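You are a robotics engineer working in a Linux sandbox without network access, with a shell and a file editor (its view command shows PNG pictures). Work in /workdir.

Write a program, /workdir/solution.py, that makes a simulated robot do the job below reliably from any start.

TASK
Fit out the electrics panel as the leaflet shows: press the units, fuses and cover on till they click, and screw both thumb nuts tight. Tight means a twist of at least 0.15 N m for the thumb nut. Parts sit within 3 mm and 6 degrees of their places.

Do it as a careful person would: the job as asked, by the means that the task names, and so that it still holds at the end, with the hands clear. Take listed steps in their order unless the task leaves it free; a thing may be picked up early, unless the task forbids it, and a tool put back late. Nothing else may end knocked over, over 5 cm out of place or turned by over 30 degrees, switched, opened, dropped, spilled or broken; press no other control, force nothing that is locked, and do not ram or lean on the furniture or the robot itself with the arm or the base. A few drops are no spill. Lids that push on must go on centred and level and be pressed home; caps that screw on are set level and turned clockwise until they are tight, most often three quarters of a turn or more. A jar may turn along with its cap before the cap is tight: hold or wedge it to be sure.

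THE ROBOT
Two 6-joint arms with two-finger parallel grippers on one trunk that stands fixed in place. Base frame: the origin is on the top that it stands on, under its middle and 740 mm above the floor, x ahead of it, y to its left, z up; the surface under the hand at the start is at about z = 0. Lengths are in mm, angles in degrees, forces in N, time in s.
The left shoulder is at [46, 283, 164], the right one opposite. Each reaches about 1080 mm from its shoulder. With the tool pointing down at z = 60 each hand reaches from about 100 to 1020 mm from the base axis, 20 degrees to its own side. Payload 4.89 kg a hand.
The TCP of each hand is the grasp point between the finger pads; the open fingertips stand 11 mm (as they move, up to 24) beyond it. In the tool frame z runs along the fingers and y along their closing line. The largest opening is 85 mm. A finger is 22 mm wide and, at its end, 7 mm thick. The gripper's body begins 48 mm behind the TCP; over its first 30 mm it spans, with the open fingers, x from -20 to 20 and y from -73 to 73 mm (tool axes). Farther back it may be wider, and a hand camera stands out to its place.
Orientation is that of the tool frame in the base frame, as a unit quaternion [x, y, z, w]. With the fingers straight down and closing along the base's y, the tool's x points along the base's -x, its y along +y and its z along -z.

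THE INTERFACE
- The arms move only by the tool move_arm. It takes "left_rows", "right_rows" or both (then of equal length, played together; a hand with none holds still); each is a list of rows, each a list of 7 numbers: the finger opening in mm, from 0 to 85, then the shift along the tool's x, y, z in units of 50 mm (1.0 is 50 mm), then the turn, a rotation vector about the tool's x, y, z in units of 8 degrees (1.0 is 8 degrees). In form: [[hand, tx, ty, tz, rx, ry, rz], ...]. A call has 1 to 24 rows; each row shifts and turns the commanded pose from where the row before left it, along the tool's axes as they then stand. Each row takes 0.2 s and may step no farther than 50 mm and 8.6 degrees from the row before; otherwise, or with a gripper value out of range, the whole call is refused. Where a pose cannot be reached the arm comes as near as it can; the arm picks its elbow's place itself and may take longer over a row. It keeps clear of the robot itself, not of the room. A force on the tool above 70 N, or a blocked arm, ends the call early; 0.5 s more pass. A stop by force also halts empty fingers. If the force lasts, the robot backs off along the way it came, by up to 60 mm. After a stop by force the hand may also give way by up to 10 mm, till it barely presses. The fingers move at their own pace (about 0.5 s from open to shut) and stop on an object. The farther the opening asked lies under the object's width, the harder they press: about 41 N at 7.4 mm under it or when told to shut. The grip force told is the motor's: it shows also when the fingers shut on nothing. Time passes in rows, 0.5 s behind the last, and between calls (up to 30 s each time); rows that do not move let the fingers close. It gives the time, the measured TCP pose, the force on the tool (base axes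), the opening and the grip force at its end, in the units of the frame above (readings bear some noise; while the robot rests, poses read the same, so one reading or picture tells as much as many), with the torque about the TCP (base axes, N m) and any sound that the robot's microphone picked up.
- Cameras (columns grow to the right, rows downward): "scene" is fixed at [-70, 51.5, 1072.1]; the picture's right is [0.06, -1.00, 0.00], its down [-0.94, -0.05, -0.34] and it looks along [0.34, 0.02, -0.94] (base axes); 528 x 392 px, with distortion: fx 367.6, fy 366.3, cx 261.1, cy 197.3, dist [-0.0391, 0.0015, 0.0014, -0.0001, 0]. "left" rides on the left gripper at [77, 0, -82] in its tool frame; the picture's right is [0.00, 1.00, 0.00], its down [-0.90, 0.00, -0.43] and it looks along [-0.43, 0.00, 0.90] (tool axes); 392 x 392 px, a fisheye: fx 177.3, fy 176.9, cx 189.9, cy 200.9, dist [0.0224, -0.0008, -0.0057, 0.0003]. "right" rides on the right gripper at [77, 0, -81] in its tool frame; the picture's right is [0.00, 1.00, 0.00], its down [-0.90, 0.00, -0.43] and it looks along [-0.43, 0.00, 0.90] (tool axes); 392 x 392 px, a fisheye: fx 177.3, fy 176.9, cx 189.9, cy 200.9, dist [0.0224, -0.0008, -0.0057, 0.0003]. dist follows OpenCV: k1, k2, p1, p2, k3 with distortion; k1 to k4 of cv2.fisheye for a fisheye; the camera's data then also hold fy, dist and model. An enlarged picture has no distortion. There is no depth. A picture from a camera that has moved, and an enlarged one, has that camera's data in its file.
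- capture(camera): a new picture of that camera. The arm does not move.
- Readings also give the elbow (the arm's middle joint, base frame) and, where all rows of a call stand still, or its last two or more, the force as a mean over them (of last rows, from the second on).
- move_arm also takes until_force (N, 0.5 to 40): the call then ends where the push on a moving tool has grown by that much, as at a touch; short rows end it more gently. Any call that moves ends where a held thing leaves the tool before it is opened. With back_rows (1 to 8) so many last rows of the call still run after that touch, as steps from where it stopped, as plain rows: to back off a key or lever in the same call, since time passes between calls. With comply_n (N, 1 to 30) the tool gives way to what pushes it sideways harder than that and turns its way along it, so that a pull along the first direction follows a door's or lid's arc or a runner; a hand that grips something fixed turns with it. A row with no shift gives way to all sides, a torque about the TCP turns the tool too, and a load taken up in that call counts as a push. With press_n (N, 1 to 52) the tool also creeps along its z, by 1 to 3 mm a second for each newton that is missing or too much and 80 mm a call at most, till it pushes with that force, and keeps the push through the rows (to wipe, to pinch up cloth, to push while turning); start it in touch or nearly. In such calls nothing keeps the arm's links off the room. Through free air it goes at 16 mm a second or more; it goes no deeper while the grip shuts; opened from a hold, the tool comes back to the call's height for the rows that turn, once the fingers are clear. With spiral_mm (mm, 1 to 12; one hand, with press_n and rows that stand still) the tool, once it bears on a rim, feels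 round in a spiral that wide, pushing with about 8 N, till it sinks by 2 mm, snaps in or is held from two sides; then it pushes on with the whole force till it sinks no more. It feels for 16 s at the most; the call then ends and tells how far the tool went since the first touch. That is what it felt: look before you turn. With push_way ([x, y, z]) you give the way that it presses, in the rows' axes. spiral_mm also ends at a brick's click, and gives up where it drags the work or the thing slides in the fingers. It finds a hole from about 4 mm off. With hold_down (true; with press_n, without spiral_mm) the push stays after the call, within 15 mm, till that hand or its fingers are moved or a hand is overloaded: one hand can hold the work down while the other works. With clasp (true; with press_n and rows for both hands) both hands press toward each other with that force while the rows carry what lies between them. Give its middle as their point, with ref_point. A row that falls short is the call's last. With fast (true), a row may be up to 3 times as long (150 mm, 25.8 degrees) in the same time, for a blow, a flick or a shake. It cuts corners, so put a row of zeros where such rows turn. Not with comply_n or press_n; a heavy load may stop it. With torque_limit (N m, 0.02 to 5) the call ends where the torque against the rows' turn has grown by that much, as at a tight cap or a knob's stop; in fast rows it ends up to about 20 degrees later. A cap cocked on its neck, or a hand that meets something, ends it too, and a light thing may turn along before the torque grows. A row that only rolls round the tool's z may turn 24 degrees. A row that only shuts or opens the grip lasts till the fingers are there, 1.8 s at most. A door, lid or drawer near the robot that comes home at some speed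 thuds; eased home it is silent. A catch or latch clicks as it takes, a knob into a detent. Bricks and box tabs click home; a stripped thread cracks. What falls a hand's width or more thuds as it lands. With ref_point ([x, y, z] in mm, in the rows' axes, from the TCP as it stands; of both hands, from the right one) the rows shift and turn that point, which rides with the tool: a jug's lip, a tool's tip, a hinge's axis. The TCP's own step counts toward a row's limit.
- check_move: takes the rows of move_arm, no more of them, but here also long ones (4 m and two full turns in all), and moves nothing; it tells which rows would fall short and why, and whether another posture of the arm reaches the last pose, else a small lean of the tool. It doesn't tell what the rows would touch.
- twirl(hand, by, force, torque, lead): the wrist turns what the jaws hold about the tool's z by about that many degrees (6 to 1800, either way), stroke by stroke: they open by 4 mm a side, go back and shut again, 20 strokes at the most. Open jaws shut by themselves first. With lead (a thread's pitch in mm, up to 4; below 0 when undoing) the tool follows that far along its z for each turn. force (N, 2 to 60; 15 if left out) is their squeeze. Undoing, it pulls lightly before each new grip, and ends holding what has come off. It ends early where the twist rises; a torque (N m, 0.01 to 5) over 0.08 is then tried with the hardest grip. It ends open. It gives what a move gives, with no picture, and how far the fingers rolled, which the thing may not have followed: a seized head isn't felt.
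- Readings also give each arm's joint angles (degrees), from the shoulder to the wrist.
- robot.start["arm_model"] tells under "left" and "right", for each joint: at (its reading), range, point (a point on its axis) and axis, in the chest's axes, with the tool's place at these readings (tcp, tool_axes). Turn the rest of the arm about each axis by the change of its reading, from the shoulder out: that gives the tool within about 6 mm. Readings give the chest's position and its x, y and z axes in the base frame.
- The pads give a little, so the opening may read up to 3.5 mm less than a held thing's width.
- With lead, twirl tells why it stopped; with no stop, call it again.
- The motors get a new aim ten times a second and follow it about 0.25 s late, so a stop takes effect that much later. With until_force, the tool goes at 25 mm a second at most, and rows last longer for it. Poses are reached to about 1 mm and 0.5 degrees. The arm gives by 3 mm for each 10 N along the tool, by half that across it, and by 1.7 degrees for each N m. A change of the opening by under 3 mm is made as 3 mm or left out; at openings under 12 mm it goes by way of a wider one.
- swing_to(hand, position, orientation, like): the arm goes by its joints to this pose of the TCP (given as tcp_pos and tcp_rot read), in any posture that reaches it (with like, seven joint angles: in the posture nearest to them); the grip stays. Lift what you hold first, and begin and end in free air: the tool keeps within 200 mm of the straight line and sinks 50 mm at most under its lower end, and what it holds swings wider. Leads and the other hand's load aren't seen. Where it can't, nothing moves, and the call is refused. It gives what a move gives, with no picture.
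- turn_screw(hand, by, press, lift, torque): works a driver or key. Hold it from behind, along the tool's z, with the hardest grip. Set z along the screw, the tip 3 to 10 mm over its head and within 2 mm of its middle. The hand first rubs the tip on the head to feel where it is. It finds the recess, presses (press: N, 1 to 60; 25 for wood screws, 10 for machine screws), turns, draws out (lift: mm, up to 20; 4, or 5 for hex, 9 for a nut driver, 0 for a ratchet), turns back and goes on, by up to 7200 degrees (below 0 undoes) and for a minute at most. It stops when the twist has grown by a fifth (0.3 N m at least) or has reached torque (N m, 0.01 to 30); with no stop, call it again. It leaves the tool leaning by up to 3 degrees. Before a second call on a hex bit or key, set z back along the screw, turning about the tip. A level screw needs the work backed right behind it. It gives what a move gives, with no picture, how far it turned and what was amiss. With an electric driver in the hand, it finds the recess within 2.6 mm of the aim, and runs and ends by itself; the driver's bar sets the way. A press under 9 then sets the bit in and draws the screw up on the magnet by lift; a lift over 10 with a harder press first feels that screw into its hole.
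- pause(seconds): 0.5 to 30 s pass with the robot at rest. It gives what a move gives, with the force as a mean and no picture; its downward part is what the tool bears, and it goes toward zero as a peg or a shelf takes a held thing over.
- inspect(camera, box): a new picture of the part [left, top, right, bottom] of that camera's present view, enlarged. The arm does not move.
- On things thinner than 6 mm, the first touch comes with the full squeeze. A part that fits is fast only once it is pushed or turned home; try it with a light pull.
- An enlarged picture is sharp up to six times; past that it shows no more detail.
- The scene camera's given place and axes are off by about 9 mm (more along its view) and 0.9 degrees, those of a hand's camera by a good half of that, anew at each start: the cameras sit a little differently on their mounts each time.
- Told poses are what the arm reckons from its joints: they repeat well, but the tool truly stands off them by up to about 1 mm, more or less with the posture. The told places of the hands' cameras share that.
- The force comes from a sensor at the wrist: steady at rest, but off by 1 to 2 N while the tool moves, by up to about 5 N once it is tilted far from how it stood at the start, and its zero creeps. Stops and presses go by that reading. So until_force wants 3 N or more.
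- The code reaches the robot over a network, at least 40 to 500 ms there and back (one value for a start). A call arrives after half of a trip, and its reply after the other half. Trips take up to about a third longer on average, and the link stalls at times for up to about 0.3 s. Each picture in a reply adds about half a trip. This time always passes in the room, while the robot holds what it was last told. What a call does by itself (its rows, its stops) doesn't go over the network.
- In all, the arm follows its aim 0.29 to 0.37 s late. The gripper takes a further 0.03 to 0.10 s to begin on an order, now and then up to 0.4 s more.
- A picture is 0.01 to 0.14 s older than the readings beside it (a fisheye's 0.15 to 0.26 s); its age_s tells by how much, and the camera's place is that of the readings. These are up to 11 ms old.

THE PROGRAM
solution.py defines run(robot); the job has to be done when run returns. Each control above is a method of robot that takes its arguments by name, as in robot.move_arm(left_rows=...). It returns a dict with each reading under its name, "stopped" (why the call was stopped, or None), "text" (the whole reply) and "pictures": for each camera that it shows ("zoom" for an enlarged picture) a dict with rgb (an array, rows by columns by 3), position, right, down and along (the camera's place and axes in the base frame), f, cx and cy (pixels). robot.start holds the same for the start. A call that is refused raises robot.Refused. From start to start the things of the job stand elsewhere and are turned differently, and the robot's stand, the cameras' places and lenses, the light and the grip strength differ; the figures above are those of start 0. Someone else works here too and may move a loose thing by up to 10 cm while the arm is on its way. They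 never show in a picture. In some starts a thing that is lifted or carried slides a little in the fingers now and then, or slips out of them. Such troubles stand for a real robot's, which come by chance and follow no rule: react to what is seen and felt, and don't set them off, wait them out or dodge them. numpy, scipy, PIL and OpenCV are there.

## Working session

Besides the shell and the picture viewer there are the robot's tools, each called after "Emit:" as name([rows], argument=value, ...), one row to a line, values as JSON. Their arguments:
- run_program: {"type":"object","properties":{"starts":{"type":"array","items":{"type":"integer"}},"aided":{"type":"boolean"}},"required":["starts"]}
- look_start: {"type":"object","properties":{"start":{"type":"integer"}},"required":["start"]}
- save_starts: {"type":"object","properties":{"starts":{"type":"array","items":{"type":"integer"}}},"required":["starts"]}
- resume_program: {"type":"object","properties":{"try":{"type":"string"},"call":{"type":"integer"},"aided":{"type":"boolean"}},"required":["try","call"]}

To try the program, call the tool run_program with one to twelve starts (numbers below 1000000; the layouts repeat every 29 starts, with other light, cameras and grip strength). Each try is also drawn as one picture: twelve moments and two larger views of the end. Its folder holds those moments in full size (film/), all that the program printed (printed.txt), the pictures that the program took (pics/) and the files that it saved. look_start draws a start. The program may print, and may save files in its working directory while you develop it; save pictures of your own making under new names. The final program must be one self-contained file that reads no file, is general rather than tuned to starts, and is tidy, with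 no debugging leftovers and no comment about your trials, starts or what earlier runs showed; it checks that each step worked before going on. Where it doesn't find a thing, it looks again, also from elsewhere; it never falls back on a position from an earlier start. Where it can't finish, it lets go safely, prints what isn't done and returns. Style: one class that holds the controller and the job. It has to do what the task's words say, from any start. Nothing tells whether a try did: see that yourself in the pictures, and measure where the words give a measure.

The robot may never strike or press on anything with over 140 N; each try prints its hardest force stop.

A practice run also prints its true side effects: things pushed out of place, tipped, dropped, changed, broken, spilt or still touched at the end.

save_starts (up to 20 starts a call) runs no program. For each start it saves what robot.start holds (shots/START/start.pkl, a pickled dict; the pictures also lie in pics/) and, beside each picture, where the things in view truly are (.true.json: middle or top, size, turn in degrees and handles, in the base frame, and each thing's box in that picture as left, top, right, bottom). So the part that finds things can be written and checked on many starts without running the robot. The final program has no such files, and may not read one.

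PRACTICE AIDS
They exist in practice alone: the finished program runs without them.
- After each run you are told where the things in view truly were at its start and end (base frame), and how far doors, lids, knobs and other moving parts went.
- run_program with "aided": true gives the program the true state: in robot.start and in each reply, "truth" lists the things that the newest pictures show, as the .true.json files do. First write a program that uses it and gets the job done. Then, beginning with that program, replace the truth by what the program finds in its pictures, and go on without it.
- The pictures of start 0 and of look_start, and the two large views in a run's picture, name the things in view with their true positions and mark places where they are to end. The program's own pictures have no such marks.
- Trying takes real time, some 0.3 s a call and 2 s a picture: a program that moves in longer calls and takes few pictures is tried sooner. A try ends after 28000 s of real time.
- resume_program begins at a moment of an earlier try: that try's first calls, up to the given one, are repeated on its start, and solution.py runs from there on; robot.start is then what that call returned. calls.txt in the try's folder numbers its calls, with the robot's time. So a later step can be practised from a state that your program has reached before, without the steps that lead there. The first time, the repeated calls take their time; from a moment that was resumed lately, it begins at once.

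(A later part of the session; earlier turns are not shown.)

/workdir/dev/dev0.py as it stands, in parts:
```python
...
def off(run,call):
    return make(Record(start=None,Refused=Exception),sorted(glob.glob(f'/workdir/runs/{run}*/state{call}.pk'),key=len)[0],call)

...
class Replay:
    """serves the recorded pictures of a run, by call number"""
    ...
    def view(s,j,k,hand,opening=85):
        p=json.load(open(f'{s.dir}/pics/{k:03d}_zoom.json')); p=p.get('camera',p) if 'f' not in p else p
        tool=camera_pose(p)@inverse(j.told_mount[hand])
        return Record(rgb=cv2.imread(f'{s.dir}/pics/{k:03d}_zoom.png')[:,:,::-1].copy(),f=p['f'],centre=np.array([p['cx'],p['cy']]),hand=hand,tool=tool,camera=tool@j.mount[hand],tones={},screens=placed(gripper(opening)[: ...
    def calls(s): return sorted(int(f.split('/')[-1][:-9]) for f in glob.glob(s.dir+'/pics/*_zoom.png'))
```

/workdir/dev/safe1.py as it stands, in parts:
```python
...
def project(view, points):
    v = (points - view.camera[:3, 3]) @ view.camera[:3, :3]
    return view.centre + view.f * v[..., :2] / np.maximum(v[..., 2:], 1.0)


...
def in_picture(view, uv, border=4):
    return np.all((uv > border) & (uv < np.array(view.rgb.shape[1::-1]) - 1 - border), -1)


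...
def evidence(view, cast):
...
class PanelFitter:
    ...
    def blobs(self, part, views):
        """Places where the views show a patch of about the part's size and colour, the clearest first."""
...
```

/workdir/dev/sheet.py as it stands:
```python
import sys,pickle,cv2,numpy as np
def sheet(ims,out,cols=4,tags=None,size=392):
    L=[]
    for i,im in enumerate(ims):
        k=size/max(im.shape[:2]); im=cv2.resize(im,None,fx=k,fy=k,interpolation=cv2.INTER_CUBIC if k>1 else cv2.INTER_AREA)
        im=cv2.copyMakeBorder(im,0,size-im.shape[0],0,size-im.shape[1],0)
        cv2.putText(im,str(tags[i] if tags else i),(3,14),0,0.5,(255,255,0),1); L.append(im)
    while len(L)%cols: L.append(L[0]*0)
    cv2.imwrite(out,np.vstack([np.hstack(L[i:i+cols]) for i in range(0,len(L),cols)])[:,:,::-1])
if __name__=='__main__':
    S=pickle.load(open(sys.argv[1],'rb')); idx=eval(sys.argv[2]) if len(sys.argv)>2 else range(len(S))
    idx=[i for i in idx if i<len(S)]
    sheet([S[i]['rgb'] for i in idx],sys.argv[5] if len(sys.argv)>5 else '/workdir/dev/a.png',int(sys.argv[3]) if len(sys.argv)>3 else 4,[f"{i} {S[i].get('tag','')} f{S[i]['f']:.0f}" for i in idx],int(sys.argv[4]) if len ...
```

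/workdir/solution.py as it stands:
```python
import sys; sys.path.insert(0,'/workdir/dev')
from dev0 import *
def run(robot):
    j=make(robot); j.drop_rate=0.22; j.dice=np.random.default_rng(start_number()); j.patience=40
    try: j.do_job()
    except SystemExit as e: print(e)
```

```bash
cd /workdir/dev; cat src/m_move.py; cat dev0.py
```

```text
class PanelFitter:
    """Fits out the electrics panel. A step that fails raises RuntimeError and is tried again."""

    def __init__(self, robot):
        self.robot = robot
        self.reading = robot.start
        self.random = np.random.default_rng(0)
        self.aim = {hand: self.tool(hand) for hand in HANDS}
        self.jaws = {hand: 85.0 for hand in HANDS}
        self.held = {hand: None for hand in HANDS}
        self.lens = {hand: robot.start["pictures"][hand] for hand in HANDS}
        self.told_mount = {hand: inverse(self.tool(hand)) @ camera_pose(self.lens[hand]) for hand in HANDS}
        self.mount = dict(self.told_mount)
        self.fixtures = {"room": placed(ROOM, pose((310, -150, 0))) + STAND, "unseen": UNSEEN}
        self.cast, self.panel = {}, {}
        self.parts = new_parts()
        self.surveyed = self.clicked = False

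    # ------------------------------------------------------------------------
    # Readings and plain moves
    # ------------------------------------------------------------------------

    def tool(self, hand):
        return pose(self.reading[hand + "_tcp_pos"], Rotation.from_quat(self.reading[hand + "_tcp_rot"]).as_matrix())

    def joints(self, hand):
        return np.delete(np.array(self.reading[hand + "_joint angles"], float), 2)

    def opening(self, hand):
        return self.reading[hand + "_opening"]

    def force(self, hand):
        return np.array(self.reading.get(hand + "_mean force") or self.reading[hand + "_contact_force"], float)

    def call(self, control, **arguments):
        try:
            self.reading = getattr(self.robot, control)(**arguments)
        except self.robot.Refused as refusal:
            raise RuntimeError(f"{control} was refused: {refusal}") from refusal
        self.clicked |= any(sound in str(self.reading.get("heard")) for sound in ("snap", "click"))
        return self.reading

    def take_aim(self, hand):
        """After a call that ended by feel, the aim is where the tool would spring to without its load."""
        T = self.tool(hand)
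        self.aim[hand] = moved(T, -T[:3, :3] @ (self.force(hand) @ T[:3, :3] * [0.15, 0.15, 0.3]))

    def follow(self, hand, poses, **options):
        """Plays the poses as rows. Returns why that stopped, or None."""
        for first in range(0, len(poses), 24):
            some = poses[first:first + 24]
            steps = [inverse(A) @ B for A, B in zip([self.aim[hand]] + some, some)]
            rows = [np.r_[self.jaws[hand], step[:3, 3] / 50, turn_of(step) / 8].tolist() for step in steps]
            stopped = self.call("move_arm", **{hand + "_rows": rows}, **options)["stopped"]
            self.aim[hand] = some[-1]
            if stopped or "press_n" in options:
                self.take_aim(hand)
            if stopped:
                return stopped
        return None

    def line(self, A, B, step=48.0):
        change = difference(B, A)
        count = int(max(np.linalg.norm(change[:3]) / step, np.linalg.norm(change[3:]) / min(8.0, step / 3))) + 1
        return [nudged(A, change * (i + 1) / count) for i in range(count)]

    def travel(self, hand, poses, exact):
        """Moves through free air. If it has to be exact, what is left over at the end is made up for."""
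        goal = poses[-1]
        for _ in range(3):
            stopped = self.follow(hand, poses + [goal] * (exact < 2))
            if stopped:
                raise RuntimeError(f"the {hand} hand was stopped: {stopped}")
            miss = difference(goal, self.tool(hand))
            if max(np.linalg.norm(miss[:3]), np.linalg.norm(miss[3:])) <= exact:
                return
            self.aim[hand] = self.tool(hand)
            poses = self.line(self.aim[hand], goal)
        if np.linalg.norm(miss[:3]) > exact + 4:
            raise RuntimeError(f"the {hand} hand falls short")

    def slide(self, hand, T, step=48.0, exact=4.0):
        self.travel(hand, self.line(self.aim[hand], T, step), exact)

    def rest(self, hand, rows=2):
        self.follow(hand, [self.aim[hand]] * rows)

    def grip(self, hand, opening):
        self.jaws[hand] = float(np.clip(opening, 0, 85))
        self.rest(hand, 1)
        return self.opening(hand)

    def feel(self, hand, T, force=4.0, step=2.0):
        """Goes toward T till it touches something. Tells whether it did."""
        return self.follow(hand, self.line(self.aim[hand], T, step), until_force=force) is not None

    # ------------------------------------------------------------------------
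    # Keeping clear of things
    # ------------------------------------------------------------------------

    def obstacles(self, but=None, near=None):
        """The solids of all that is known, or of what is near (a point, a distance)."""
        solids = [s for group in self.fixtures.values() for s in group]
        for part in self.parts:
            if part.pose is not None and part is not but and not part.hand:
                solids += placed(part.shape.solids, part.pose)
        return [s for s in solids if near is None or gaps(near[0], [s]) < near[1]]

    def screens(self, part, point):
        """What may hide the part's edges near the point. The board is taken a little lower, as the part may rest on it."""
        floors, others = self.floors(self.obstacles(but=part, near=(point, 200)))
        return placed(floors, pose(-2 * Z)) + others

    def load_balls(self, hand):
        balls, part = hand_balls(self.opening(hand)), self.held[hand]
        if part:
            balls = np.vstack([balls, np.c_[apply(part.in_hand, part.balls[:, :3]), part.balls[:, 3]]])
        return balls

    def room(self, hand, joints, balls, solids, other=None):
        """For rows of joint angles: the least gap from the arm and the balls on its tool to the solids, itself and the other arm."""
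        middles, radii = arm_balls(hand, joints, balls)
        least = (gaps(middles[:, FIXED_BALLS:], solids) - radii[FIXED_BALLS:]).min(1)
        pairs = [(slice(WRIST_BALLS, None), middles[:, :TRUNK_BALLS], radii[:TRUNK_BALLS])]
        if other is not None:
            pairs.append((slice(None), *arm_balls(OTHER[hand], other, self.load_balls(OTHER[hand]))))
        for mine, theirs, their_radii in pairs:
            apart = np.linalg.norm(middles[:, mine, None] - theirs[:, None], axis=-1)
            least = np.minimum(least, (apart - radii[mine, None] - their_radii).min((1, 2)))
        return least

    def route(self, hand, goal):
        """Joint angles along a clear way to the goal that keeps above all loose things; None if none is found."""
        ends = np.array([self.joints(hand), goal])
        around = self.load_balls(hand), self.obstacles(), self.joints(OTHER[hand])
        rooms, tools = self.room(hand, ends, *around), arm_links(hand, ends)[0]

        def clear(joints, wanted):
            places = arm_links(hand, joints)[0][:, :3, 3]
            away = places[:, None] - tools[:, :3, 3]
            margin = (rooms - 2 + np.linalg.norm(away, axis=2) * wanted / 180).min(1).clip(None, wanted)
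            high = (places[:, 2] > TRAVEL_HEIGHT - 15) | (np.linalg.norm(away[..., :2], axis=2).min(1) < 15)
            steady = wrist_reach(joints) > min(LEAST_REACH, wrist_reach(ends[0])) - 5
            return high & steady & (self.room(hand, joints, *around) >= margin)

        def leg(a, b):
            return np.linspace(a, b, int(np.abs((b - a) * JOINT_SWING).max() / 12) + 2)

        raised = [solve_arm(hand, moved(T, Z * (height - T[2, 3])))
                  for T in tools for height in (TRAVEL_HEIGHT, 190, 250, 330, 450) if height > T[2, 3]]
        upright = [np.r_[bearing, STOWED[1:]] for bearing in (*ends[:, 0], RESTING[0])]
        known = np.array([*ends, *(q for q in raised if q is not None), *upright, RESTING])
        for count, wanted in ((0, 20), (200, 20), (300, 10)):
            shares = self.random.uniform(-0.3, 1.3, (count, 1)).clip(0, 1)
            extra = ends[0] + shares * (ends[1] - ends[0]) + self.random.normal(0, 35, (count, 6)) * self.random.random((count, 1))
            nodes = np.vstack([known, extra.clip(*JOINT_RANGE.T)])
            nodes = np.vstack([ends, nodes[2:][clear(nodes, wanted)[2:]]])
            lengths = np.linalg.norm((nodes[:, None] - nodes) * JOINT_SWING, axis=2) + 40
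            checked = set()
            while len(checked) < 400:
                before = dijkstra(lengths, indices=1, return_predecessors=True)[1]
                path = [0]
                while path[-1] not in (1, -9999):
                    path.append(before[path[-1]])
                if path[-1] != 1:
                    break
                for a, b in set(zip(path, path[1:])) - checked:
                    checked.add((a, b))
                    way = leg(nodes[a], nodes[b])
                    if not all(clear(some, wanted).all() for some in (way[len(way) // 8 // 2::len(way) // 8 + 1], way)):
                        lengths[a, b] = lengths[b, a] = np.inf
                if np.isfinite(lengths[path[:-1], path[1:]]).all():
                    return np.vstack([leg(nodes[a], nodes[b]) for a, b in zip(path, path[1:])])
        return None

    def go(self, hand, T, opening=None, exact=4.0):
        """Takes the tool to T by a clear way. The fingers narrow before it, or widen after it."""
        if opening is not None and opening < self.jaws[hand]:
            self.grip(hand, opening)
        goal = solve_arm(hand, T)
        way = None if goal is None else self.route(hand, goal)
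        if way is None:
            raise RuntimeError(f"there is no clear way for the {hand} hand")
        poses, last = [], self.aim[hand]
        tools = list(arm_links(hand, way)[0][:-1]) + [T]
        for here, ahead in zip(tools, tools[1:]):
            if len(self.line(last, ahead)) > 1:
                poses += self.line(last, here)
                last = here
        self.travel(hand, poses + self.line(last, T), exact)
        if opening not in (None, self.jaws[hand]):
            self.grip(hand, opening)

    def park(self, hand, joints=RESTING):
        if np.abs(self.joints(hand) - joints).max() > 3:
            self.go(hand, arm_links(hand, joints)[0][0])

    def make_room(self, hand, point):
        """Takes the other arm out of the way of work at the point."""
        other = OTHER[hand]
        if np.linalg.norm(point[:2] - ARM_BASE[:2] * [1, SIDE[other]]) < 380:
            self.park(other, STOWED)
        elif self.joints(other)[0] < 100:
            self.park(other)

    # ------------------------------------------------------------------------
    # Pictures
    # ------------------------------------------------------------------------

    def look(self, hand, point, radius):
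        """An enlarged picture, from where the hand is, of a ball round the point."""
        window = fisheye_window(self.lens[hand], apply(inverse(self.tool(hand) @ self.mount[hand]), point), radius)
        picture = self.robot.inspect(camera=hand, box=window)["pictures"]["zoom"]
        tool = camera_pose(picture) @ inverse(self.told_mount[hand])
        return Record(rgb=picture["rgb"], f=picture["f"], centre=np.array([picture["cx"], picture["cy"]]),
                      hand=hand, tool=tool, camera=tool @ self.mount[hand], tones={},
                      screens=placed(gripper(self.opening(hand))[:-1], tool), arms=self.arms_in_view(hand, self.joints(hand)))

    def arms_in_view(self, hand, joints):
        own = arm_balls(hand, joints, NO_BALLS)
        other = arm_balls(OTHER[hand], self.joints(OTHER[hand]), hand_balls(self.opening(OTHER[hand])))
        return np.vstack([own[0][0, :TRUNK_BALLS], other[0][0]]), np.r_[own[1][:TRUNK_BALLS], other[1]]

    def camera_at(self, hand, position, yaw):
        """The pose, fingers down, that puts the hand's camera at the position."""
        T = pointing_down((0, 0, 0), yaw)
        return moved(T, position - (T @ self.mount[hand])[:3, 3])
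import sys,re,traceback
sys.path.insert(0,'/workdir/dev')
from devutil import *
G=load(); G.pop("run"); globals().update(G)
np.set_printoptions(suppress=True,precision=1,linewidth=200)
class Dev(PanelFitter):
    quiet=False; shots=0
    def say(s,*a): print(f"[{s.robot.calls} {s.reading['clock']:.0f}s]",*a,flush=True,file=open('log.txt','a'))
    def true(s,part,T):
        L=s.robot.truth; L=L['things'] if isinstance(L,dict) else L or []
        L=[t for t in L if kind(t)==part.name]
        if not L: return ''
        t=min(L,key=lambda t:np.linalg.norm(T[:3,3]-t['centre']))
        return f"err {T[:3,3]-t['centre']} tilt {angle_between(T[:3,2],Z):.1f}/{t['tilt']}"
    def snap(s,tag,items,view):
        s.shots+=1; cv2.imwrite(f'v{s.shots:03d}_{tag}.jpg',draw(G,items,view)[:,:,::-1])
    def note(s,tag,part,view,T,borne):
        was=view.tool@part.in_hand if part.hand==view.hand else part.pose; d=difference(T,was); R=view.tool[:3,:3]
        s.say(tag,part.name,view.hand,f'b{borne:.2f}',d[:3]@R,d[3:]@R,s.true(part,T),f'v{s.shots+1}'); s.snap(tag,[(part.shape,T)],view)
    def note_panel(s,view,seat,T,borne):
        d=difference(T@seat,s.panel[view.hand]@seat); s.say('panel',f'b{borne:.2f}',d[:3],d[3:],f'v{s.shots+1}'); s.snap('panel',[(PANEL,T)],view)
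    def note_plug(s,part,views,T,fits):
        s.shots+=1; s.say('plug',difference(T,part.in_hand),' '.join(f'{turn_of(inverse(part.in_hand)@F)[2]:.0f}:{b:.2f}' for F,b in sorted(fits,key=lambda f:-f[1])[:7]),f'v{s.shots}')
        cv2.imwrite(f'v{s.shots:03d}_plug.jpg',np.hstack([cv2.resize(draw(G,[(part.shape,T)],v),(700,700)) for v in views])[:,:,::-1]); pickle.dump((views,part.in_hand),open('plug.pk','wb'))
    def tell(s,hand,T,tag=''):
        r=s.reading; s.say(tag,'off',difference(s.tool(hand),T),'F',s.force(hand),'M',r[hand+'_ft_torque'],'op',s.opening(hand),[l.split('; the commanded')[0].split('hand): ')[-1] for l in r['text'].split('\n') if not re.match(r'(left|right|chest)[_ ]|clock|.*stops so far',l)])
    def state(s):
        return dict(mount=s.mount,told_mount=s.told_mount,lens=s.lens,cast=s.cast,panel=s.panel,fixtures=s.fixtures,aim=s.aim,jaws=s.jaws,reading={k:v for k,v in s.reading.items() if k not in('pictures','truth')},
            parts=[{k:v for k,v in vars(p).items() if k not in('shape','holds')} for p in s.parts])
    def save(s,tag=''):
        pickle.dump(s.state(),open(f'state{s.robot.calls}.pk','wb')); s.say('saved',tag)
    def trouble(s):
        e=sys.exc_info()[1]; s.say('TROUBLE',repr(e)[:200],'|',' '.join(f.name for f in traceback.extract_tb(e.__traceback__)[1:]),s.reading.get('heard') or '')
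        if not isinstance(e,RuntimeError): s.say(traceback.format_exc()[-600:])
        s.troubles=getattr(s,'troubles',0)+1
        if s.troubles>s.patience: raise SystemExit('too many troubles')
    patience=10
    drop_rate=0; dice=None
    def call(s,control,**a):
        hand=next((h for h in HANDS if h+'_rows' in a),None); part=hand and s.held[hand]
        if s.drop_rate and part and len(a)==1 and len(a[hand+'_rows'])>3 and not getattr(part,'dropped',0) and s.is_held(part) and s.dice.random()<s.drop_rate:
            rows=a[hand+'_rows']; k=s.dice.integers(len(rows)-2); part.dropped=1
            rows=rows[:k+1]+[[min(85,rows[0][0]+25)]+r[1:] for r in rows[k+1:k+3]]+[[min(85,rows[0][0]+25)]+[0]*6]*2+[[rows[0][0]]+[0]*6]
            r=PanelFitter.call(s,control,**{hand+'_rows':rows[-24:] if len(rows)<25 else rows[:19]+rows[-5:]}); r['stopped']='DROP injected'
            s.say('STOP DROP',part.name,s.tool(hand)[:3,3].round()); return r
        r=PanelFitter.call(s,control,**a)
        if r['stopped'] and 'as was asked' not in r['stopped'] and 'it sank' not in r['stopped'] and control!='twirl' or 'leant' in r['text'] or r.get('heard') and 'snap' not in r['heard']: s.say('STOP',r['stopped'],re.findall('.*leant.*',r['text']),r.get('heard'),[f.name for f in traceback.extract_stack()[-6:-2]])
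        return r
    def in_reach(s,hand,T):
        step = inverse(s.aim[hand]) @ T
        t=s.robot.check_move(**{hand + "_rows": [np.r_[s.jaws[hand], step[:3, 3] / 50, turn_of(step) / 8].tolist()]})["text"]
        if "fall short" in t: s.say('GUARD',t[:260].replace('\n',' '),T[:3,3],T[:3,2],T[:3,0])
        return "fall short" not in t
    def note_spot(s,part,q):
        if part.pose is None: s.say('spot',part.name,'NONE'); return
        L=[t for t in s.robot.ever.values() if kind(t)==part.name]; e=min([np.linalg.norm(part.pose[:3,3]-t['centre']) for t in L],default=-1)
        if e>8 or q<0.45 or part.misses or part.picks: s.say('spot',part.name,round(q,2),part.pose[:3,3],f'err {e:.0f}')
    def note_exam(s,part,views,T,q):
        if T is None: s.say('exam',part.name,'NONE'); return
        s.say('exam',part.name,views[0].hand,f'q{q:.2f}',T[:3,3].round(),s.true(part,T),f'v{s.shots+1}'); s.shots+=1
        cv2.imwrite(f'v{s.shots:03d}_exam.jpg',np.hstack([draw(G,[(part.shape,T)],v) for v in views])[:,:,::-1])
    def keep(s,views):
        if s.robot.ever and start_number()<58:
            pickle.dump(dict(survey=[Record(**{**vars(v),'tones':{}}) for v in views],truth=list(s.robot.ever.values()),told=s.told_mount,mount=s.mount,panel=s.panel),open(f'/workdir/data2/{start_number()}.pkl','wb'))
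def make(robot,state=None,calls=0):
    r=Spy(robot); r.calls=calls
    if state is None: return Dev(r)
    S=pickle.load(open(state,'rb')); j=Dev.__new__(Dev); j.robot=r; j.reading=robot.start; j.random=np.random.default_rng(0); j.parts=new_parts(); j.held={h:None for h in HANDS}; j.surveyed=True; j.clicked=False
    for p,d in zip(j.parts,S.pop('parts')):
        vars(p).update({k:v for k,v in d.items() if k in('pose','hand','in_hand','fitted','hold','examined','last_at','misses','picks','passes','snags','worked_from','tight','entered')})
        if p.hand: j.held[p.hand]=p
    vars(j).update(S)
    for p in j.parts: j.limit_bites(p)
    if robot.start: j.reading=robot.start
    return j
def off(run,call):
    return make(Record(start=None,Refused=Exception),sorted(glob.glob(f'/workdir/runs/{run}*/state{call}.pk'),key=len)[0],call)

def go_on(j,which=range(13)):
    all(j.fit(j.parts[i]) for i in which if not j.parts[i].fitted)
class Replay:
    """serves the recorded pictures of a run, by call number"""
    Refused=Exception
    def __init__(s,run):
        s.dir=glob.glob(f'/workdir/runs/{run}')[0]; s.n=int(s.dir.split('start')[-1]); s.start=pickle.load(open(f'/workdir/shots/{s.n}/start.pkl','rb'))
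    def view(s,j,k,hand,opening=85):
        p=json.load(open(f'{s.dir}/pics/{k:03d}_zoom.json')); p=p.get('camera',p) if 'f' not in p else p
        tool=camera_pose(p)@inverse(j.told_mount[hand])
        return Record(rgb=cv2.imread(f'{s.dir}/pics/{k:03d}_zoom.png')[:,:,::-1].copy(),f=p['f'],centre=np.array([p['cx'],p['cy']]),hand=hand,tool=tool,camera=tool@j.mount[hand],tones={},screens=placed(gripper(opening)[:-1],tool),arms=(np.zeros((1,3)),np.zeros(1)))
    def calls(s): return sorted(int(f.split('/')[-1][:-9]) for f in glob.glob(s.dir+'/pics/*_zoom.png'))
```

```bash
cd /workdir/runs; grep -l -E "left the|slipped|thud" */log.txt | wc -l; grep -E "STOP" */log.txt | grep -v -E "DROP|045_" | grep -E -i "left the|leaves|slip|thud" | cut -c1-220 | head -30; ls -d 04[2-5]*
```

```text
13
024_start2/log.txt:[484 886s] STOP stopped in row 15 (right hand): the held thing left the tool; the commanded pose is now the measured one thud ['advance', 'put_down', 'go', 'travel']
028_start0/log.txt:[302 524s] STOP stopped in row 6 (left hand): the held thing left the tool; the commanded pose is now the measured one thud ['insert', 'bring', 'go', 'travel']
028_start0/log.txt:[303 529s] STOP None thud, thud ['make_room', 'park', 'go', 'travel']
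028_start3/log.txt:[549 934s] STOP stopped in row 1 (left hand): the held thing left the tool; the commanded pose is now the measured one None ['take', 'close_on', 'grip', 'rest']
037_start0/log.txt:[786 1462s] STOP stopped in row 7 (left hand): the held thing left the tool; the commanded pose is now the measured one [] thud ['insert', 'bring', 'go', 'travel']
043_start2/log.txt:[719 1238s] STOP stopped in row 4 (left hand): the held thing left the tool; the commanded pose is now the measured one [] None ['insert', 'bring', 'slide', 'travel']
043_start7/log.txt:[105 166s] STOP stopped in row 14 (left hand): the held thing left the tool; the commanded pose is now the measured one [] None ['insert', 'bring', 'go', 'travel']
042_start1
042_start5
043_start13
043_start14
043_start16
043_start19
043_start2
043_start21
043_start25
043_start7
044_start13
045_start10
045_start11
045_start15
045_start17
045_start18
045_start3
045_start6
045_start9
```

```bash
cd /workdir/runs; for s in 3 6 11 15 17 18 9; do echo == $s; grep -E "DROP|saved|-----" 045_start$s/log.txt | awk '/DROP/{d=$0; n=0; print; next} /saved/{if(n++<1 && d) print}' | tail -4 | cut -c1-100; done; cat ../res.sh; sed -n 1,60p ../dev/b_edge.py 2>/dev/null | head -0; cat ../dev/src/b_edge.py
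```

```text
== 3
[88 137s] saved 
[172 277s] STOP DROP regulator [ 347. -199.  265.]
[172 277s] TROUBLE RuntimeError('the left hand was stopped: DROP injected') | advance insert bring g
[172 277s] saved 
== 6
[199 373s] saved 
[320 630s] STOP DROP relay [ 358. -149.  162.]
[320 630s] TROUBLE RuntimeError('the right hand was stopped: DROP injected') | advance hand_over go 
[320 630s] saved 
== 11
[89 148s] saved 
[171 290s] STOP DROP regulator [ 311. -115.  153.]
[171 290s] TROUBLE RuntimeError('the right hand was stopped: DROP injected') | advance hand_over go 
[171 290s] saved 
== 15
[921 1649s] saved 
[1012 1928s] STOP DROP thumb nut [378. -61. 192.]
[1012 1928s] TROUBLE RuntimeError('the right hand was stopped: DROP injected') | advance insert brin
[1012 1928s] saved 
== 17
[91 191s] saved 
[186 378s] STOP DROP regulator [ 365. -127.  131.]
[186 378s] TROUBLE RuntimeError('the left hand was stopped: DROP injected') | advance insert bring g
[186 378s] saved 
== 18
[156 308s] STOP DROP regulator [382. -19. 228.]
[156 308s] TROUBLE RuntimeError('the left hand was stopped: DROP injected') | advance insert bring g
[156 308s] saved 
== 9
[317 587s] saved 
[512 1058s] STOP DROP red fuse [182. 197. 148.]
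[512 1058s] TROUBLE RuntimeError('the right hand was stopped: DROP injected') | advance put_down go 
[512 1058s] saved 
# usage: sh res.sh RUN CALL [code]
cat > /workdir/solution.py <<EOT
import sys; sys.path.insert(0,'/workdir/dev')
from dev0 import *
def run(robot):
    j=make(robot,'/workdir/runs/$1/state$2.pk',$2)
    try: ${3:-j.finish()}
    except SystemExit as e: print(e)
EOT

# ----------------------------------------------------------------------------
# Fitting shapes to the edges in pictures. A view is an enlarged picture with
# its camera's pose, its lens and the solids that may hide something in it.
# ----------------------------------------------------------------------------


def project(view, points):
    v = (points - view.camera[:3, 3]) @ view.camera[:3, :3]
    return view.centre + view.f * v[..., :2] / np.maximum(v[..., 2:], 1.0)


def sample(image, uv):
    """The image at the pixel positions uv (rows x columns x 2)."""
    return cv2.remap(image, uv.astype(np.float32), None, cv2.INTER_LINEAR, borderMode=cv2.BORDER_REPLICATE)


def in_picture(view, uv, border=4):
    return np.all((uv > border) & (uv < np.array(view.rgb.shape[1::-1]) - 1 - border), -1)


def tone(view, blur):
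    """The picture, blurred, on a scale that evens out edges in bright and in dark places."""
    if blur not in view.tones:
        view.tones[blur] = np.log(cv2.GaussianBlur(view.rgb.astype(np.float32), (0, 0), blur) + 25)
    return view.tones[blur]


def visible_edges(model, T, view):
    """The edge points of the model at T that the view shows, and how their pixels move with them."""
    e, eye = model.edges, apply(inverse(T), view.camera[:3, 3])
    rays = unit(eye - e.points)
    trust, rim = edge_trust(e, rays)
    keep = np.flatnonzero(trust)
    rim, middle = rim[keep], unit(e.n1[keep] + e.n2[keep])
    across = unit(np.cross(e.ways[keep], rays[keep]))
    across *= np.where(np.sum(across * middle, 1) < 0, -1.0, 1.0)[:, None]
    points = e.points[keep] + e.rounding[keep, None] * np.where(rim[:, None], across, middle)
    world = apply(T, points)
    uv = project(view, world)
    seen = in_picture(view, uv) & ~hidden(points, eye, model.solids)
    seen[seen] = ~hidden(world[seen], view.camera[:3, 3], view.screens, 0.5)
    keep, rim, world, uv, across = keep[seen], rim[seen], world[seen], uv[seen], across[seen] @ T[:3, :3].T
    along = unit(project(view, world + 0.1 * e.ways[keep] @ T[:3, :3].T) - uv)
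    normal = along[:, ::-1] * [1, -1]
    normal *= np.where(np.sum(normal * (project(view, world + 0.1 * across) - uv), 1) < 0, -1.0, 1.0)[:, None]
    depth = (world - view.camera[:3, 3]) @ view.camera[:3, 2]
    slope = np.c_[normal, -np.sum(normal * (uv - view.centre), 1) / view.f] @ view.camera[:3, :3].T
    return Record(index=keep, rim=rim, world=world, uv=uv, along=along, normal=normal, slope=slope,
                  scale=view.f / depth, trust=trust[keep])


def match_edges(model, T, view, reach):
    """Adds to the visible edges how far (mm) the picture's nearest edge lies from each, and how clear it is."""
    m = visible_edges(model, T, view)
    m.offset = m.clear = np.zeros(len(m.uv))
    if not len(m.uv):
        return m
    half = 12
    pitch = max(0.6, reach * np.median(m.scale) / half)
    blur = 0.8 if pitch < 1.1 else 1.4 if pitch < 2.2 else 2.4
    steps = np.arange(-half - 2, half + 3) * pitch
    line = m.uv[:, None] + steps[:, None] * m.normal[:, None]
    lanes = [sample(tone(view, blur), line + side * 2 * blur * m.along[:, None]) for side in (-1, 0, 1)]
    profile = sum(lanes) / 3
    rise = np.linalg.norm(profile[:, 2:] - profile[:, :-2], axis=2) / (2 * pitch)
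    drift = np.linalg.norm(lanes[2] - lanes[0], axis=2)[:, 1:-1] / (4 * blur)
    strength = np.maximum(rise - drift, 0) * blur
    clear = strength ** 2 / (strength ** 2 + 0.025 ** 2)
    peak = (rise[:, 1:-1] >= rise[:, :-2]) & (rise[:, 1:-1] >= rise[:, 2:])
    near = np.exp(-2 * (steps[2:-2] / (reach * m.scale[:, None])) ** 2)
    merit = peak * near * clear[:, 1:-1] * strength[:, 1:-1] ** 0.3
    best, rows = merit.argmax(1), np.arange(len(m.uv))
    a, b, c = (rise[rows, best + i] for i in range(3))
    fraction = np.clip(0.5 * (a - c) / np.minimum(a - 2 * b + c, -1e-9), -0.5, 0.5)
    m.offset = (steps[best + 2] + fraction * pitch) / m.scale
    m.clear = clear[rows, best + 1] * (merit[rows, best] > 0)
    return m


def edge_rows(m, centre):
    """How the matched offsets change with a step (shift, and turn about the centre) of the model."""
    return np.c_[m.slope, np.radians(np.cross(m.world - centre, m.slope))]


def edge_weights(m, residual, width):
    return m.trust * m.clear / (1 + (residual / width) ** 2) ** 2


def fit_edges(model, T, views, reaches, play=0.4, slack=(10,) * 6, axes=np.eye(3), guess=None):
    """Moves the model from T, or from a better guess, onto the edges in the views. Each view may be off by about the play (mm).

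    The slack tells how far T may be off, in shifts along and turns about the axes.
    Returns the pose and the share of its outline that the views bear out.
    """
    start, T, shifts = T, T if guess is None else guess, np.zeros((len(views), 3))
    axes = np.kron(np.eye(2), axes)
    hold = np.diag(np.r_[np.zeros(6), np.full(shifts.size, 1 / play ** 2)])
    hold[:6, :6] = axes @ np.diag(1 / np.square(slack)) @ axes.T
    for reach in reaches:
        matches = [match_edges(model, moved(T, shift), view, reach) for view, shift in zip(views, shifts)]
        m = Record(**{key: np.concatenate([vars(one)[key] for one in matches])
                      for key in ("offset", "clear", "trust", "rim")})
        rows = np.vstack([np.c_[edge_rows(one, T[:3, 3]), np.kron(which, one.slope)]
                          for one, which in zip(matches, np.eye(len(views)))])
        strain, step = np.r_[difference(T, start), shifts.ravel()], np.zeros(len(hold))
        for width in (reach / 1.5, reach / 2.5, reach / 3.5):
            weighted = rows.T * edge_weights(m, m.offset - rows @ step, width) * 3 / reach ** 2
            step = np.linalg.solve(weighted @ rows + hold, weighted @ m.offset - hold @ strain)
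        T, shifts = nudged(T, step[:6]), shifts + step[6:].reshape(-1, 3)
    borne = m.clear / (1 + ((m.offset - rows @ step) / (0.4 * reach)) ** 2)
    return T, np.sum(borne * m.trust) / (np.sum(m.trust) + 3)
```

```bash
cd /workdir/dev; df -h /workdir | tail -1; cat > t_c0.py <<'EOF'
from dev0 import *
out=[]
for run,call,P in (('045_start6',320,(306,-53,50)),('045_start15',1012,(343,-48,39)),('045_start9',512,(86,-61,3))):
    j=off(run,call); R=Replay(run); ks=R.calls(); row=[]
    for k in ks[::-1]:
        for hand in HANDS:
            pass
        v=R.view(j,k,'left'); uv=project(v,np.array(P,float)); d=np.linalg.norm(v.camera[:3,3]-P)
        r=int(v.f/d*55)
        if in_picture(v,uv,r):
            x,y=uv.astype(int); row.append(cv2.resize(v.rgb[y-r:y+r,x-r:x+r],(250,250)))
        if len(row)==6: break
    out.append(np.hstack(row))
cv2.imwrite('/tmp/a.png',np.vstack(out)[:,:,::-1])
EOF
python t_c0.py
```

```text
/dev/vda        252G  7.0G   75G   9% /
```

View /tmp/a.png

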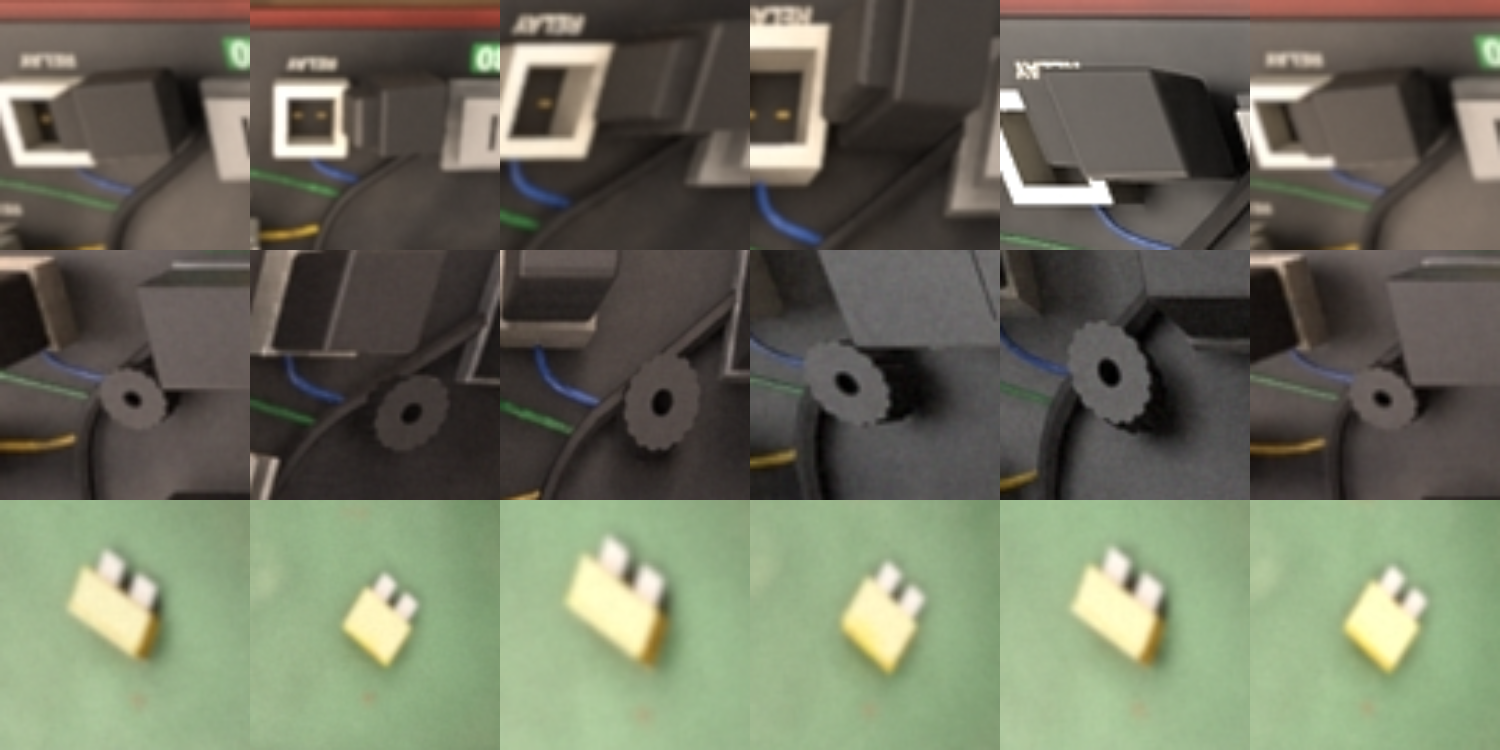

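```bash
cd /workdir/dev; ls *.py | tr '\n' ' '; grep -l COLOUR_WEIGHTS *.py; cat > t_c1.py <<'EOF'
from dev0 import *
import glob
run='045_start9'; st=sorted(int(f.split('state')[-1][:-3]) for f in glob.glob(f'/workdir/runs/{run}/state*.pk'))
j=off(run,st[-1]); R=Replay(run); ks=R.calls(); P=np.array((86,-61,3.)); n=0
print(j.cast)
part=j.parts[6]
for k in ks[::-1]:
    v=R.view(j,k,'right'); uv=project(v,P); d=np.linalg.norm(v.camera[:3,3]-P)
    if in_picture(v,uv,40):
        x,y=uv.astype(int); e=evidence(v,j.cast['right']); w=int(v.f/d*12)
        sub=e[COLOURS.index('yellow'),y-w:y+w,x-w:x+w]; iy,ix=np.unravel_index(v.rgb[y-w:y+w,x-w:x+w,0].astype(int).__sub__(v.rgb[y-w:y+w,x-w:x+w,2]).clip(0,70).__add__(v.rgb[y-w:y+w,x-w:x+w,0]).argmax(),sub.shape)
        print(k,v.rgb[y-w+iy,x-w+ix],e[:,y-w+iy,x-w+ix].round(1),round(sub.mean(),2),[p.round() for p in j.blobs(part,[v])][:4]); n+=1
    if n>4: break
print(COLOURS)
EOF
python t_c1.py; grep -n "STAND\b" src/*.py | head -3
```

```text
ba0.py ba1.py build.py dev0.py devutil.py ed.py gather.py kin.py lib0.py mont.py ov.py panelfit.py safe1.py shapes0.py sheet.py stub.py stub_drop.py t1.py t_all.py t_arb.py t_c0.py t_cal.py t_col0.py t_dims.py t_ev.py t_fix.py t_fix2.py t_flip.py t_fx.py t_grip.py t_grip2.py t_guard.py t_guard2.py t_guard3.py t_init.py t_label.py t_leaf.py t_leaf2.py t_map.py t_one.py t_ortho.py t_pad.py t_plan.py t_prof.py t_q.py t_q2.py t_search.py t_show.py t_show2.py t_spot.py t_stand.py t_stud.py t_train.py t_tray.py t_tri.py t_view.py truth.py x_arm.py x_drag.py x_rough.py safe1.py
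t_train.py
{'left': array([ 0.1, -0. ]), 'right': array([ 0.1, -0.1])}
1547 [255 243 190] [-1.  -0.6 -1.  -1.   0.2 -0.6 -1. ] -0.79 []
1542 [255 246 185] [-1.  -0.7 -1.  -1.   0.2 -0.3 -0.9] -0.62 []
1517 [255 249 189] [-1.  -0.7 -1.  -1.   0.2 -0.4 -1. ] -0.71 [array([ 97., -54.,   6.])]
1513 [255 247 184] [-1.  -0.8 -1.  -1.   0.2 -0.3 -0.9] -0.57 [array([ 95., -67.,   6.])]
1487 [255 248 188] [-1.  -0.8 -1.  -1.   0.2 -0.4 -1. ] -0.73 []
('dark', 'light', 'blue', 'red', 'orange', 'yellow', 'green', 'mat', 'wood')
src/c_arm.py:23:STAND = ([drum("dark", 112, (0, 60), sides=12), drum("dark", 90, (60, 85), sides=12),
src/m_move.py:16:        self.fixtures = {"room": placed(ROOM, pose((310, -150, 0))) + STAND, "unseen": UNSEEN}
src/n_look.py:230:        self.fixtures.update(room=placed(ROOM, panel) + STAND, unseen=[], panel=solids,
```

```bash
cd /workdir/dev; cat t_train.py; cat t_label.py; ls -la /workdir/data* | head -20; ls /workdir/data2 | tr '\n' ' '; cat t_spot.py
```

```text
from devutil import *
from scipy.optimize import minimize
G=load('a','e'); globals().update(G); np.set_printoptions(suppress=True,precision=2,linewidth=200)
R=np.vstack([np.load(f'/workdir/data/pix{i}.npy') for i in(0,1)]); rs=np.random.default_rng(0)
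y=R[:,5].astype(int); idx=np.concatenate([rs.choice(np.flatnonzero((y==k)&((R[:,6]==0)|(rs.random(len(y))<.25)|(k>6))),m) for k,m in enumerate([22000,16000,6000,5000,8000,5000,5000,22000,26000])])
R=R[idx]; y=y[idx]
def feats(R,aug):
    u,v,b,d=(R[:,:4]+aug*rs.normal(0,1,(len(R),4))*[.02,.02,.1,.05]).T; s=np.hypot(u,v)
    return np.c_[np.ones(len(u)),u,v,b,s,d,u*u,u*v,v*v,u*b,v*b,s*b,b*b,u*d,v*d,d*d]
def train(F,y,lam=2e-6):
    Y1=np.eye(9)[y]*.99+.01/9
    def f(w):
        W=w.reshape(-1,9); a=F@W; a-=a.max(1,keepdims=True); p=np.exp(a); z=p.sum(1,keepdims=True); p/=z
        return -(Y1*(a-np.log(z))).sum()/len(y)+lam*w@w,(F.T@(p-Y1)).ravel()/len(y)+2*lam*w
    return minimize(f,np.zeros(F.shape[1]*9),jac=True,method='L-BFGS-B',options=dict(maxiter=400)).x.reshape(-1,9)
te=np.isin(R[:,7],(1,4,7,14)); W=train(feats(R[~te],1),y[~te]); p=(feats(R[te],0)@W).argmax(1)
print(np.array([np.bincount(p[y[te]==k],minlength=9)/(y[te]==k).sum() for k in range(9)]))
W=train(feats(R,1),y); W-=W.mean(1,keepdims=True)
txt=',\n'.join('    (%s)'%(', '.join('%.1f'%x for x in w)) for w in W.T).replace('-0.0,','0.0,')
s=open('src/e_regions.py').read(); a=s.index('\n',s.index('COLOUR_WEIGHTS = '))+1; b=s.index('])\nGROUND =')
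open('src/e_regions.py','w').write(s[:a]+txt+s[b:]); print(txt)
# labelled pixels from fitted poses
from devutil import *
G=load(); globals().update(G)
init={}
for f in glob.glob('/workdir/data/init_*.pk'): init.update(pickle.load(open(f,'rb')))
def cast_rays(v,uv,solids):
    eye=v.camera[:3,3]; rays=np.c_[(uv-v.centre)/v.f,np.ones(len(uv))]@v.camera[:3,:3].T; best=np.full(len(uv),np.inf); who=np.full(len(uv),-1)
    for i,s in enumerate(solids):
        rate=rays@s.normals.T; rate=np.where(np.abs(rate)<1e-9,1e-9,rate); c=(s.offsets-eye@s.normals.T)/rate
        a=np.where(rate<0,c,0).max(1); b=np.where(rate>0,c,1e9).min(1); hit=(a<b)&(a<best); best[hit]=a[hit]; who[hit]=i
    return who,eye+rays*np.minimum(best,1e4)[:,None]
rows=[]
for n in starts()[int(sys.argv[1])::2]:
    D,j=offline(G,n); items=[]; bad=[]
    for i,(t,V) in enumerate(D['close']):
        k=kind(t)
        if (n,i) in init and init[n,i][2]>(.33 if 'nut' in k or 'relay' in k else .42) and abs(angle_between(init[n,i][1][:3,2],Z)-t['tilt'])<7: items.append((k,init[n,i][1],V))
    good=[T[:3,3] for k,T,V in items]
    for t in D['truth']:
        if kind(t) and min(np.linalg.norm(np.array(good)-t['centre'],axis=1))>6:
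            r=np.linalg.norm(t['size'])+10; bad.append(box('x',(r,r),(0,t['foot_top_z'][1]+5),t['centre'][:2]))
        if 'leaflet' in t['name']: bad.append(box('x',(230,460),(0,270),t['centre'][:2]))
        if 'basket' in t['name']: bad.append(box('x',(350,290),(0,150),t['centre'][:2]))
    for v in D['all']:
        P=j.panel[v.hand]; S=[]; own=[]
        for k,T,V in items:
            ss=placed(SHAPES[k].solids,T); S+=ss; own+=[(k,T)]*len(ss)
        np_=len(S); pan=placed(PANEL.solids+PLATE.solids,P); S+=pan; n2=len(S)
        b=placed(BOARD,P); b[0].colour='x'; S+=b+bad+[box('mat',(760,1230),(-5,0),(380,P[1,3]+85))]
        for s in v.screens+STAND: S.append(Record(**{**vars(s),'colour':'x'}))
        g=np.stack(np.meshgrid(*[np.arange(3,390,5)]*2),-1); who,pt=cast_rays(v,g.reshape(-1,2).astype(float),S)
        col=np.array([COLOURS.index(s.colour) if s.colour in COLOURS else -1 for s in S]+[-1])[who]
        for i in range(np_):
            if own[i][0]=='ignition unit': col[(who==i)&(apply(inverse(own[i][1]),pt)[:,2]>24.5)]=-1
        q=apply(inverse(P),pt); col[(who==n2-1)&(q[:,0]<-66)]=-1
        col[shaded(pt,v.camera[:3,3],v.arms[0],v.arms[1]+10)]=-1
        L=col.reshape(g.shape[:2]).astype(np.float32); k3=np.ones((3,3),np.uint8); ok=(cv2.erode(L,k3)==cv2.dilate(L,k3))&(L>=0)
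        im=colour_terms(v,j.cast[v.hand])[g[...,1],g[...,0]][...,[1,2,3,5]]; src=np.where(who<np_,0,np.where(who<n2,1,2)).reshape(ok.shape)
        near=cv2.dilate(np.uint8(src==0),np.ones((9,9),np.uint8))>0; ok&=j.random.random(ok.shape)<np.maximum(np.choose(src,[1,.15,.04]),near*.2)
        rows.append(np.c_[im[ok],np.zeros(ok.sum()),L[ok],src[ok],np.full(ok.sum(),n)])
R=np.vstack(rows).astype(np.float32); np.save(f'/workdir/data/pix{sys.argv[1]}.npy',R); print(np.bincount(R[:,5].astype(int)))
/workdir/data:
total 451336
drwxr-xr-x 2 agent agent     4096 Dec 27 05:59 .
drwxr-xr-x 9 agent agent     4096 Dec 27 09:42 ..
-rw-r--r-- 1 agent agent 31366112 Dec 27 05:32 0.pkl
-rw-r--r-- 1 agent agent 31366797 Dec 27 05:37 1.pkl
-rw-r--r-- 1 agent agent 31368922 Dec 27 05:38 10.pkl
-rw-r--r-- 1 agent agent 31368789 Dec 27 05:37 12.pkl
-rw-r--r-- 1 agent agent 31367565 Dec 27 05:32 14.pkl
-rw-r--r-- 1 agent agent 31371293 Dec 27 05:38 16.pkl
-rw-r--r-- 1 agent agent 31368463 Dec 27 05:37 2.pkl
-rw-r--r-- 1 agent agent 31368435 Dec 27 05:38 21.pkl
-rw-r--r-- 1 agent agent 29945799 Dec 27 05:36 3.pkl
-rw-r--r-- 1 agent agent 31368898 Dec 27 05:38 4.pkl
-rw-r--r-- 1 agent agent 31366521 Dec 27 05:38 5.pkl
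-rw-r--r-- 1 agent agent 24240336 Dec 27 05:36 6.pkl
-rw-r--r-- 1 agent agent 31368664 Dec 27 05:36 7.pkl
-rw-r--r-- 1 agent agent 31363494 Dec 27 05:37 9.pkl
-rw-r--r-- 1 agent agent      798 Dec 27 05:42 cal0.pk
-rw-r--r-- 1 agent agent      798 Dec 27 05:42 cal1.pk
0.pkl 1.pkl 10.pkl 11.pkl 12.pkl 13.pkl 14.pkl 15.pkl 16.pkl 17.pkl 18.pkl 19.pkl 2.pkl 21.pkl 25.pkl 3.pkl 4.pkl 5.pkl 6.pkl 7.pkl 8.pkl 9.pkl from devutil import *
from sheet import sheet
G=load(); globals().update(G); np.set_printoptions(suppress=True,precision=1,linewidth=200); ims=[]; Q={}
for n in map(int,sys.argv[2:]):
    D,j=offline2(G,n); T={t['name']:t for t in D['truth']}; V=[v for v in D['survey'] if v.f>150]; t0=time.time()
    P=j.panel['right']; S=placed(PANEL.solids+BOARD,P)
    L,q=j.find_fixture(LEAFLET_FOOT,V,apply(P,(166,10,0)),(16,70,4),S)
    B,q=j.find_fixture(BASKET,V,apply(P,(0,530,0)),(120,60,6),S)
    j.fixtures.update(panel=S,leaflet=placed(LEAFLET,L),basket=placed(BASKET.solids,B)); t1=time.time()
    j.spot_parts(V)
    for p in j.parts:
        ts=[t for t in D['truth'] if kind(t)==p.name]; dist=lambda T:min(np.linalg.norm(T[:3,3]-t['centre']) for t in ts)
        R=[(round(q,2),round(dist(T))) for T,q,_ in p.results if T is not None]
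        Q.setdefault(p.name,[[],[]]); [Q[p.name][int(dist(T)>p.radius*.6)].append((n,q,*d,*(T[:3,3]-P[:3,3]))) for T,q,d in p.results if T is not None]
        if p.pose is None or dist(p.pose)>max(6,p.radius*.4):
            print(n,p.name,*[f'{a}/{b}' for a,b in R],*[np.subtract(t['centre'],P[:3,3]).round() for t in ts],p.pose is not None and (p.pose[:3,3]-P[:3,3]).round())
            if p.pose is not None:
                v=min(V,key=lambda v:np.abs(project(v,p.pose[:3,3])-196).max()); im=draw(G,[(p.shape,p.pose)],v); u=(project(v,p.pose[:3,3])*2).astype(int).clip(100,684); ims.append((im[u[1]-100:u[1]+100,u[0]-100:u[0]+100],f'{n} {p.name}'))
pickle.dump(Q,open(sys.argv[1]+'.pk','wb'))
if ims: sheet([a for a,b in ims],sys.argv[1],8,[b for a,b in ims],size=170)
```

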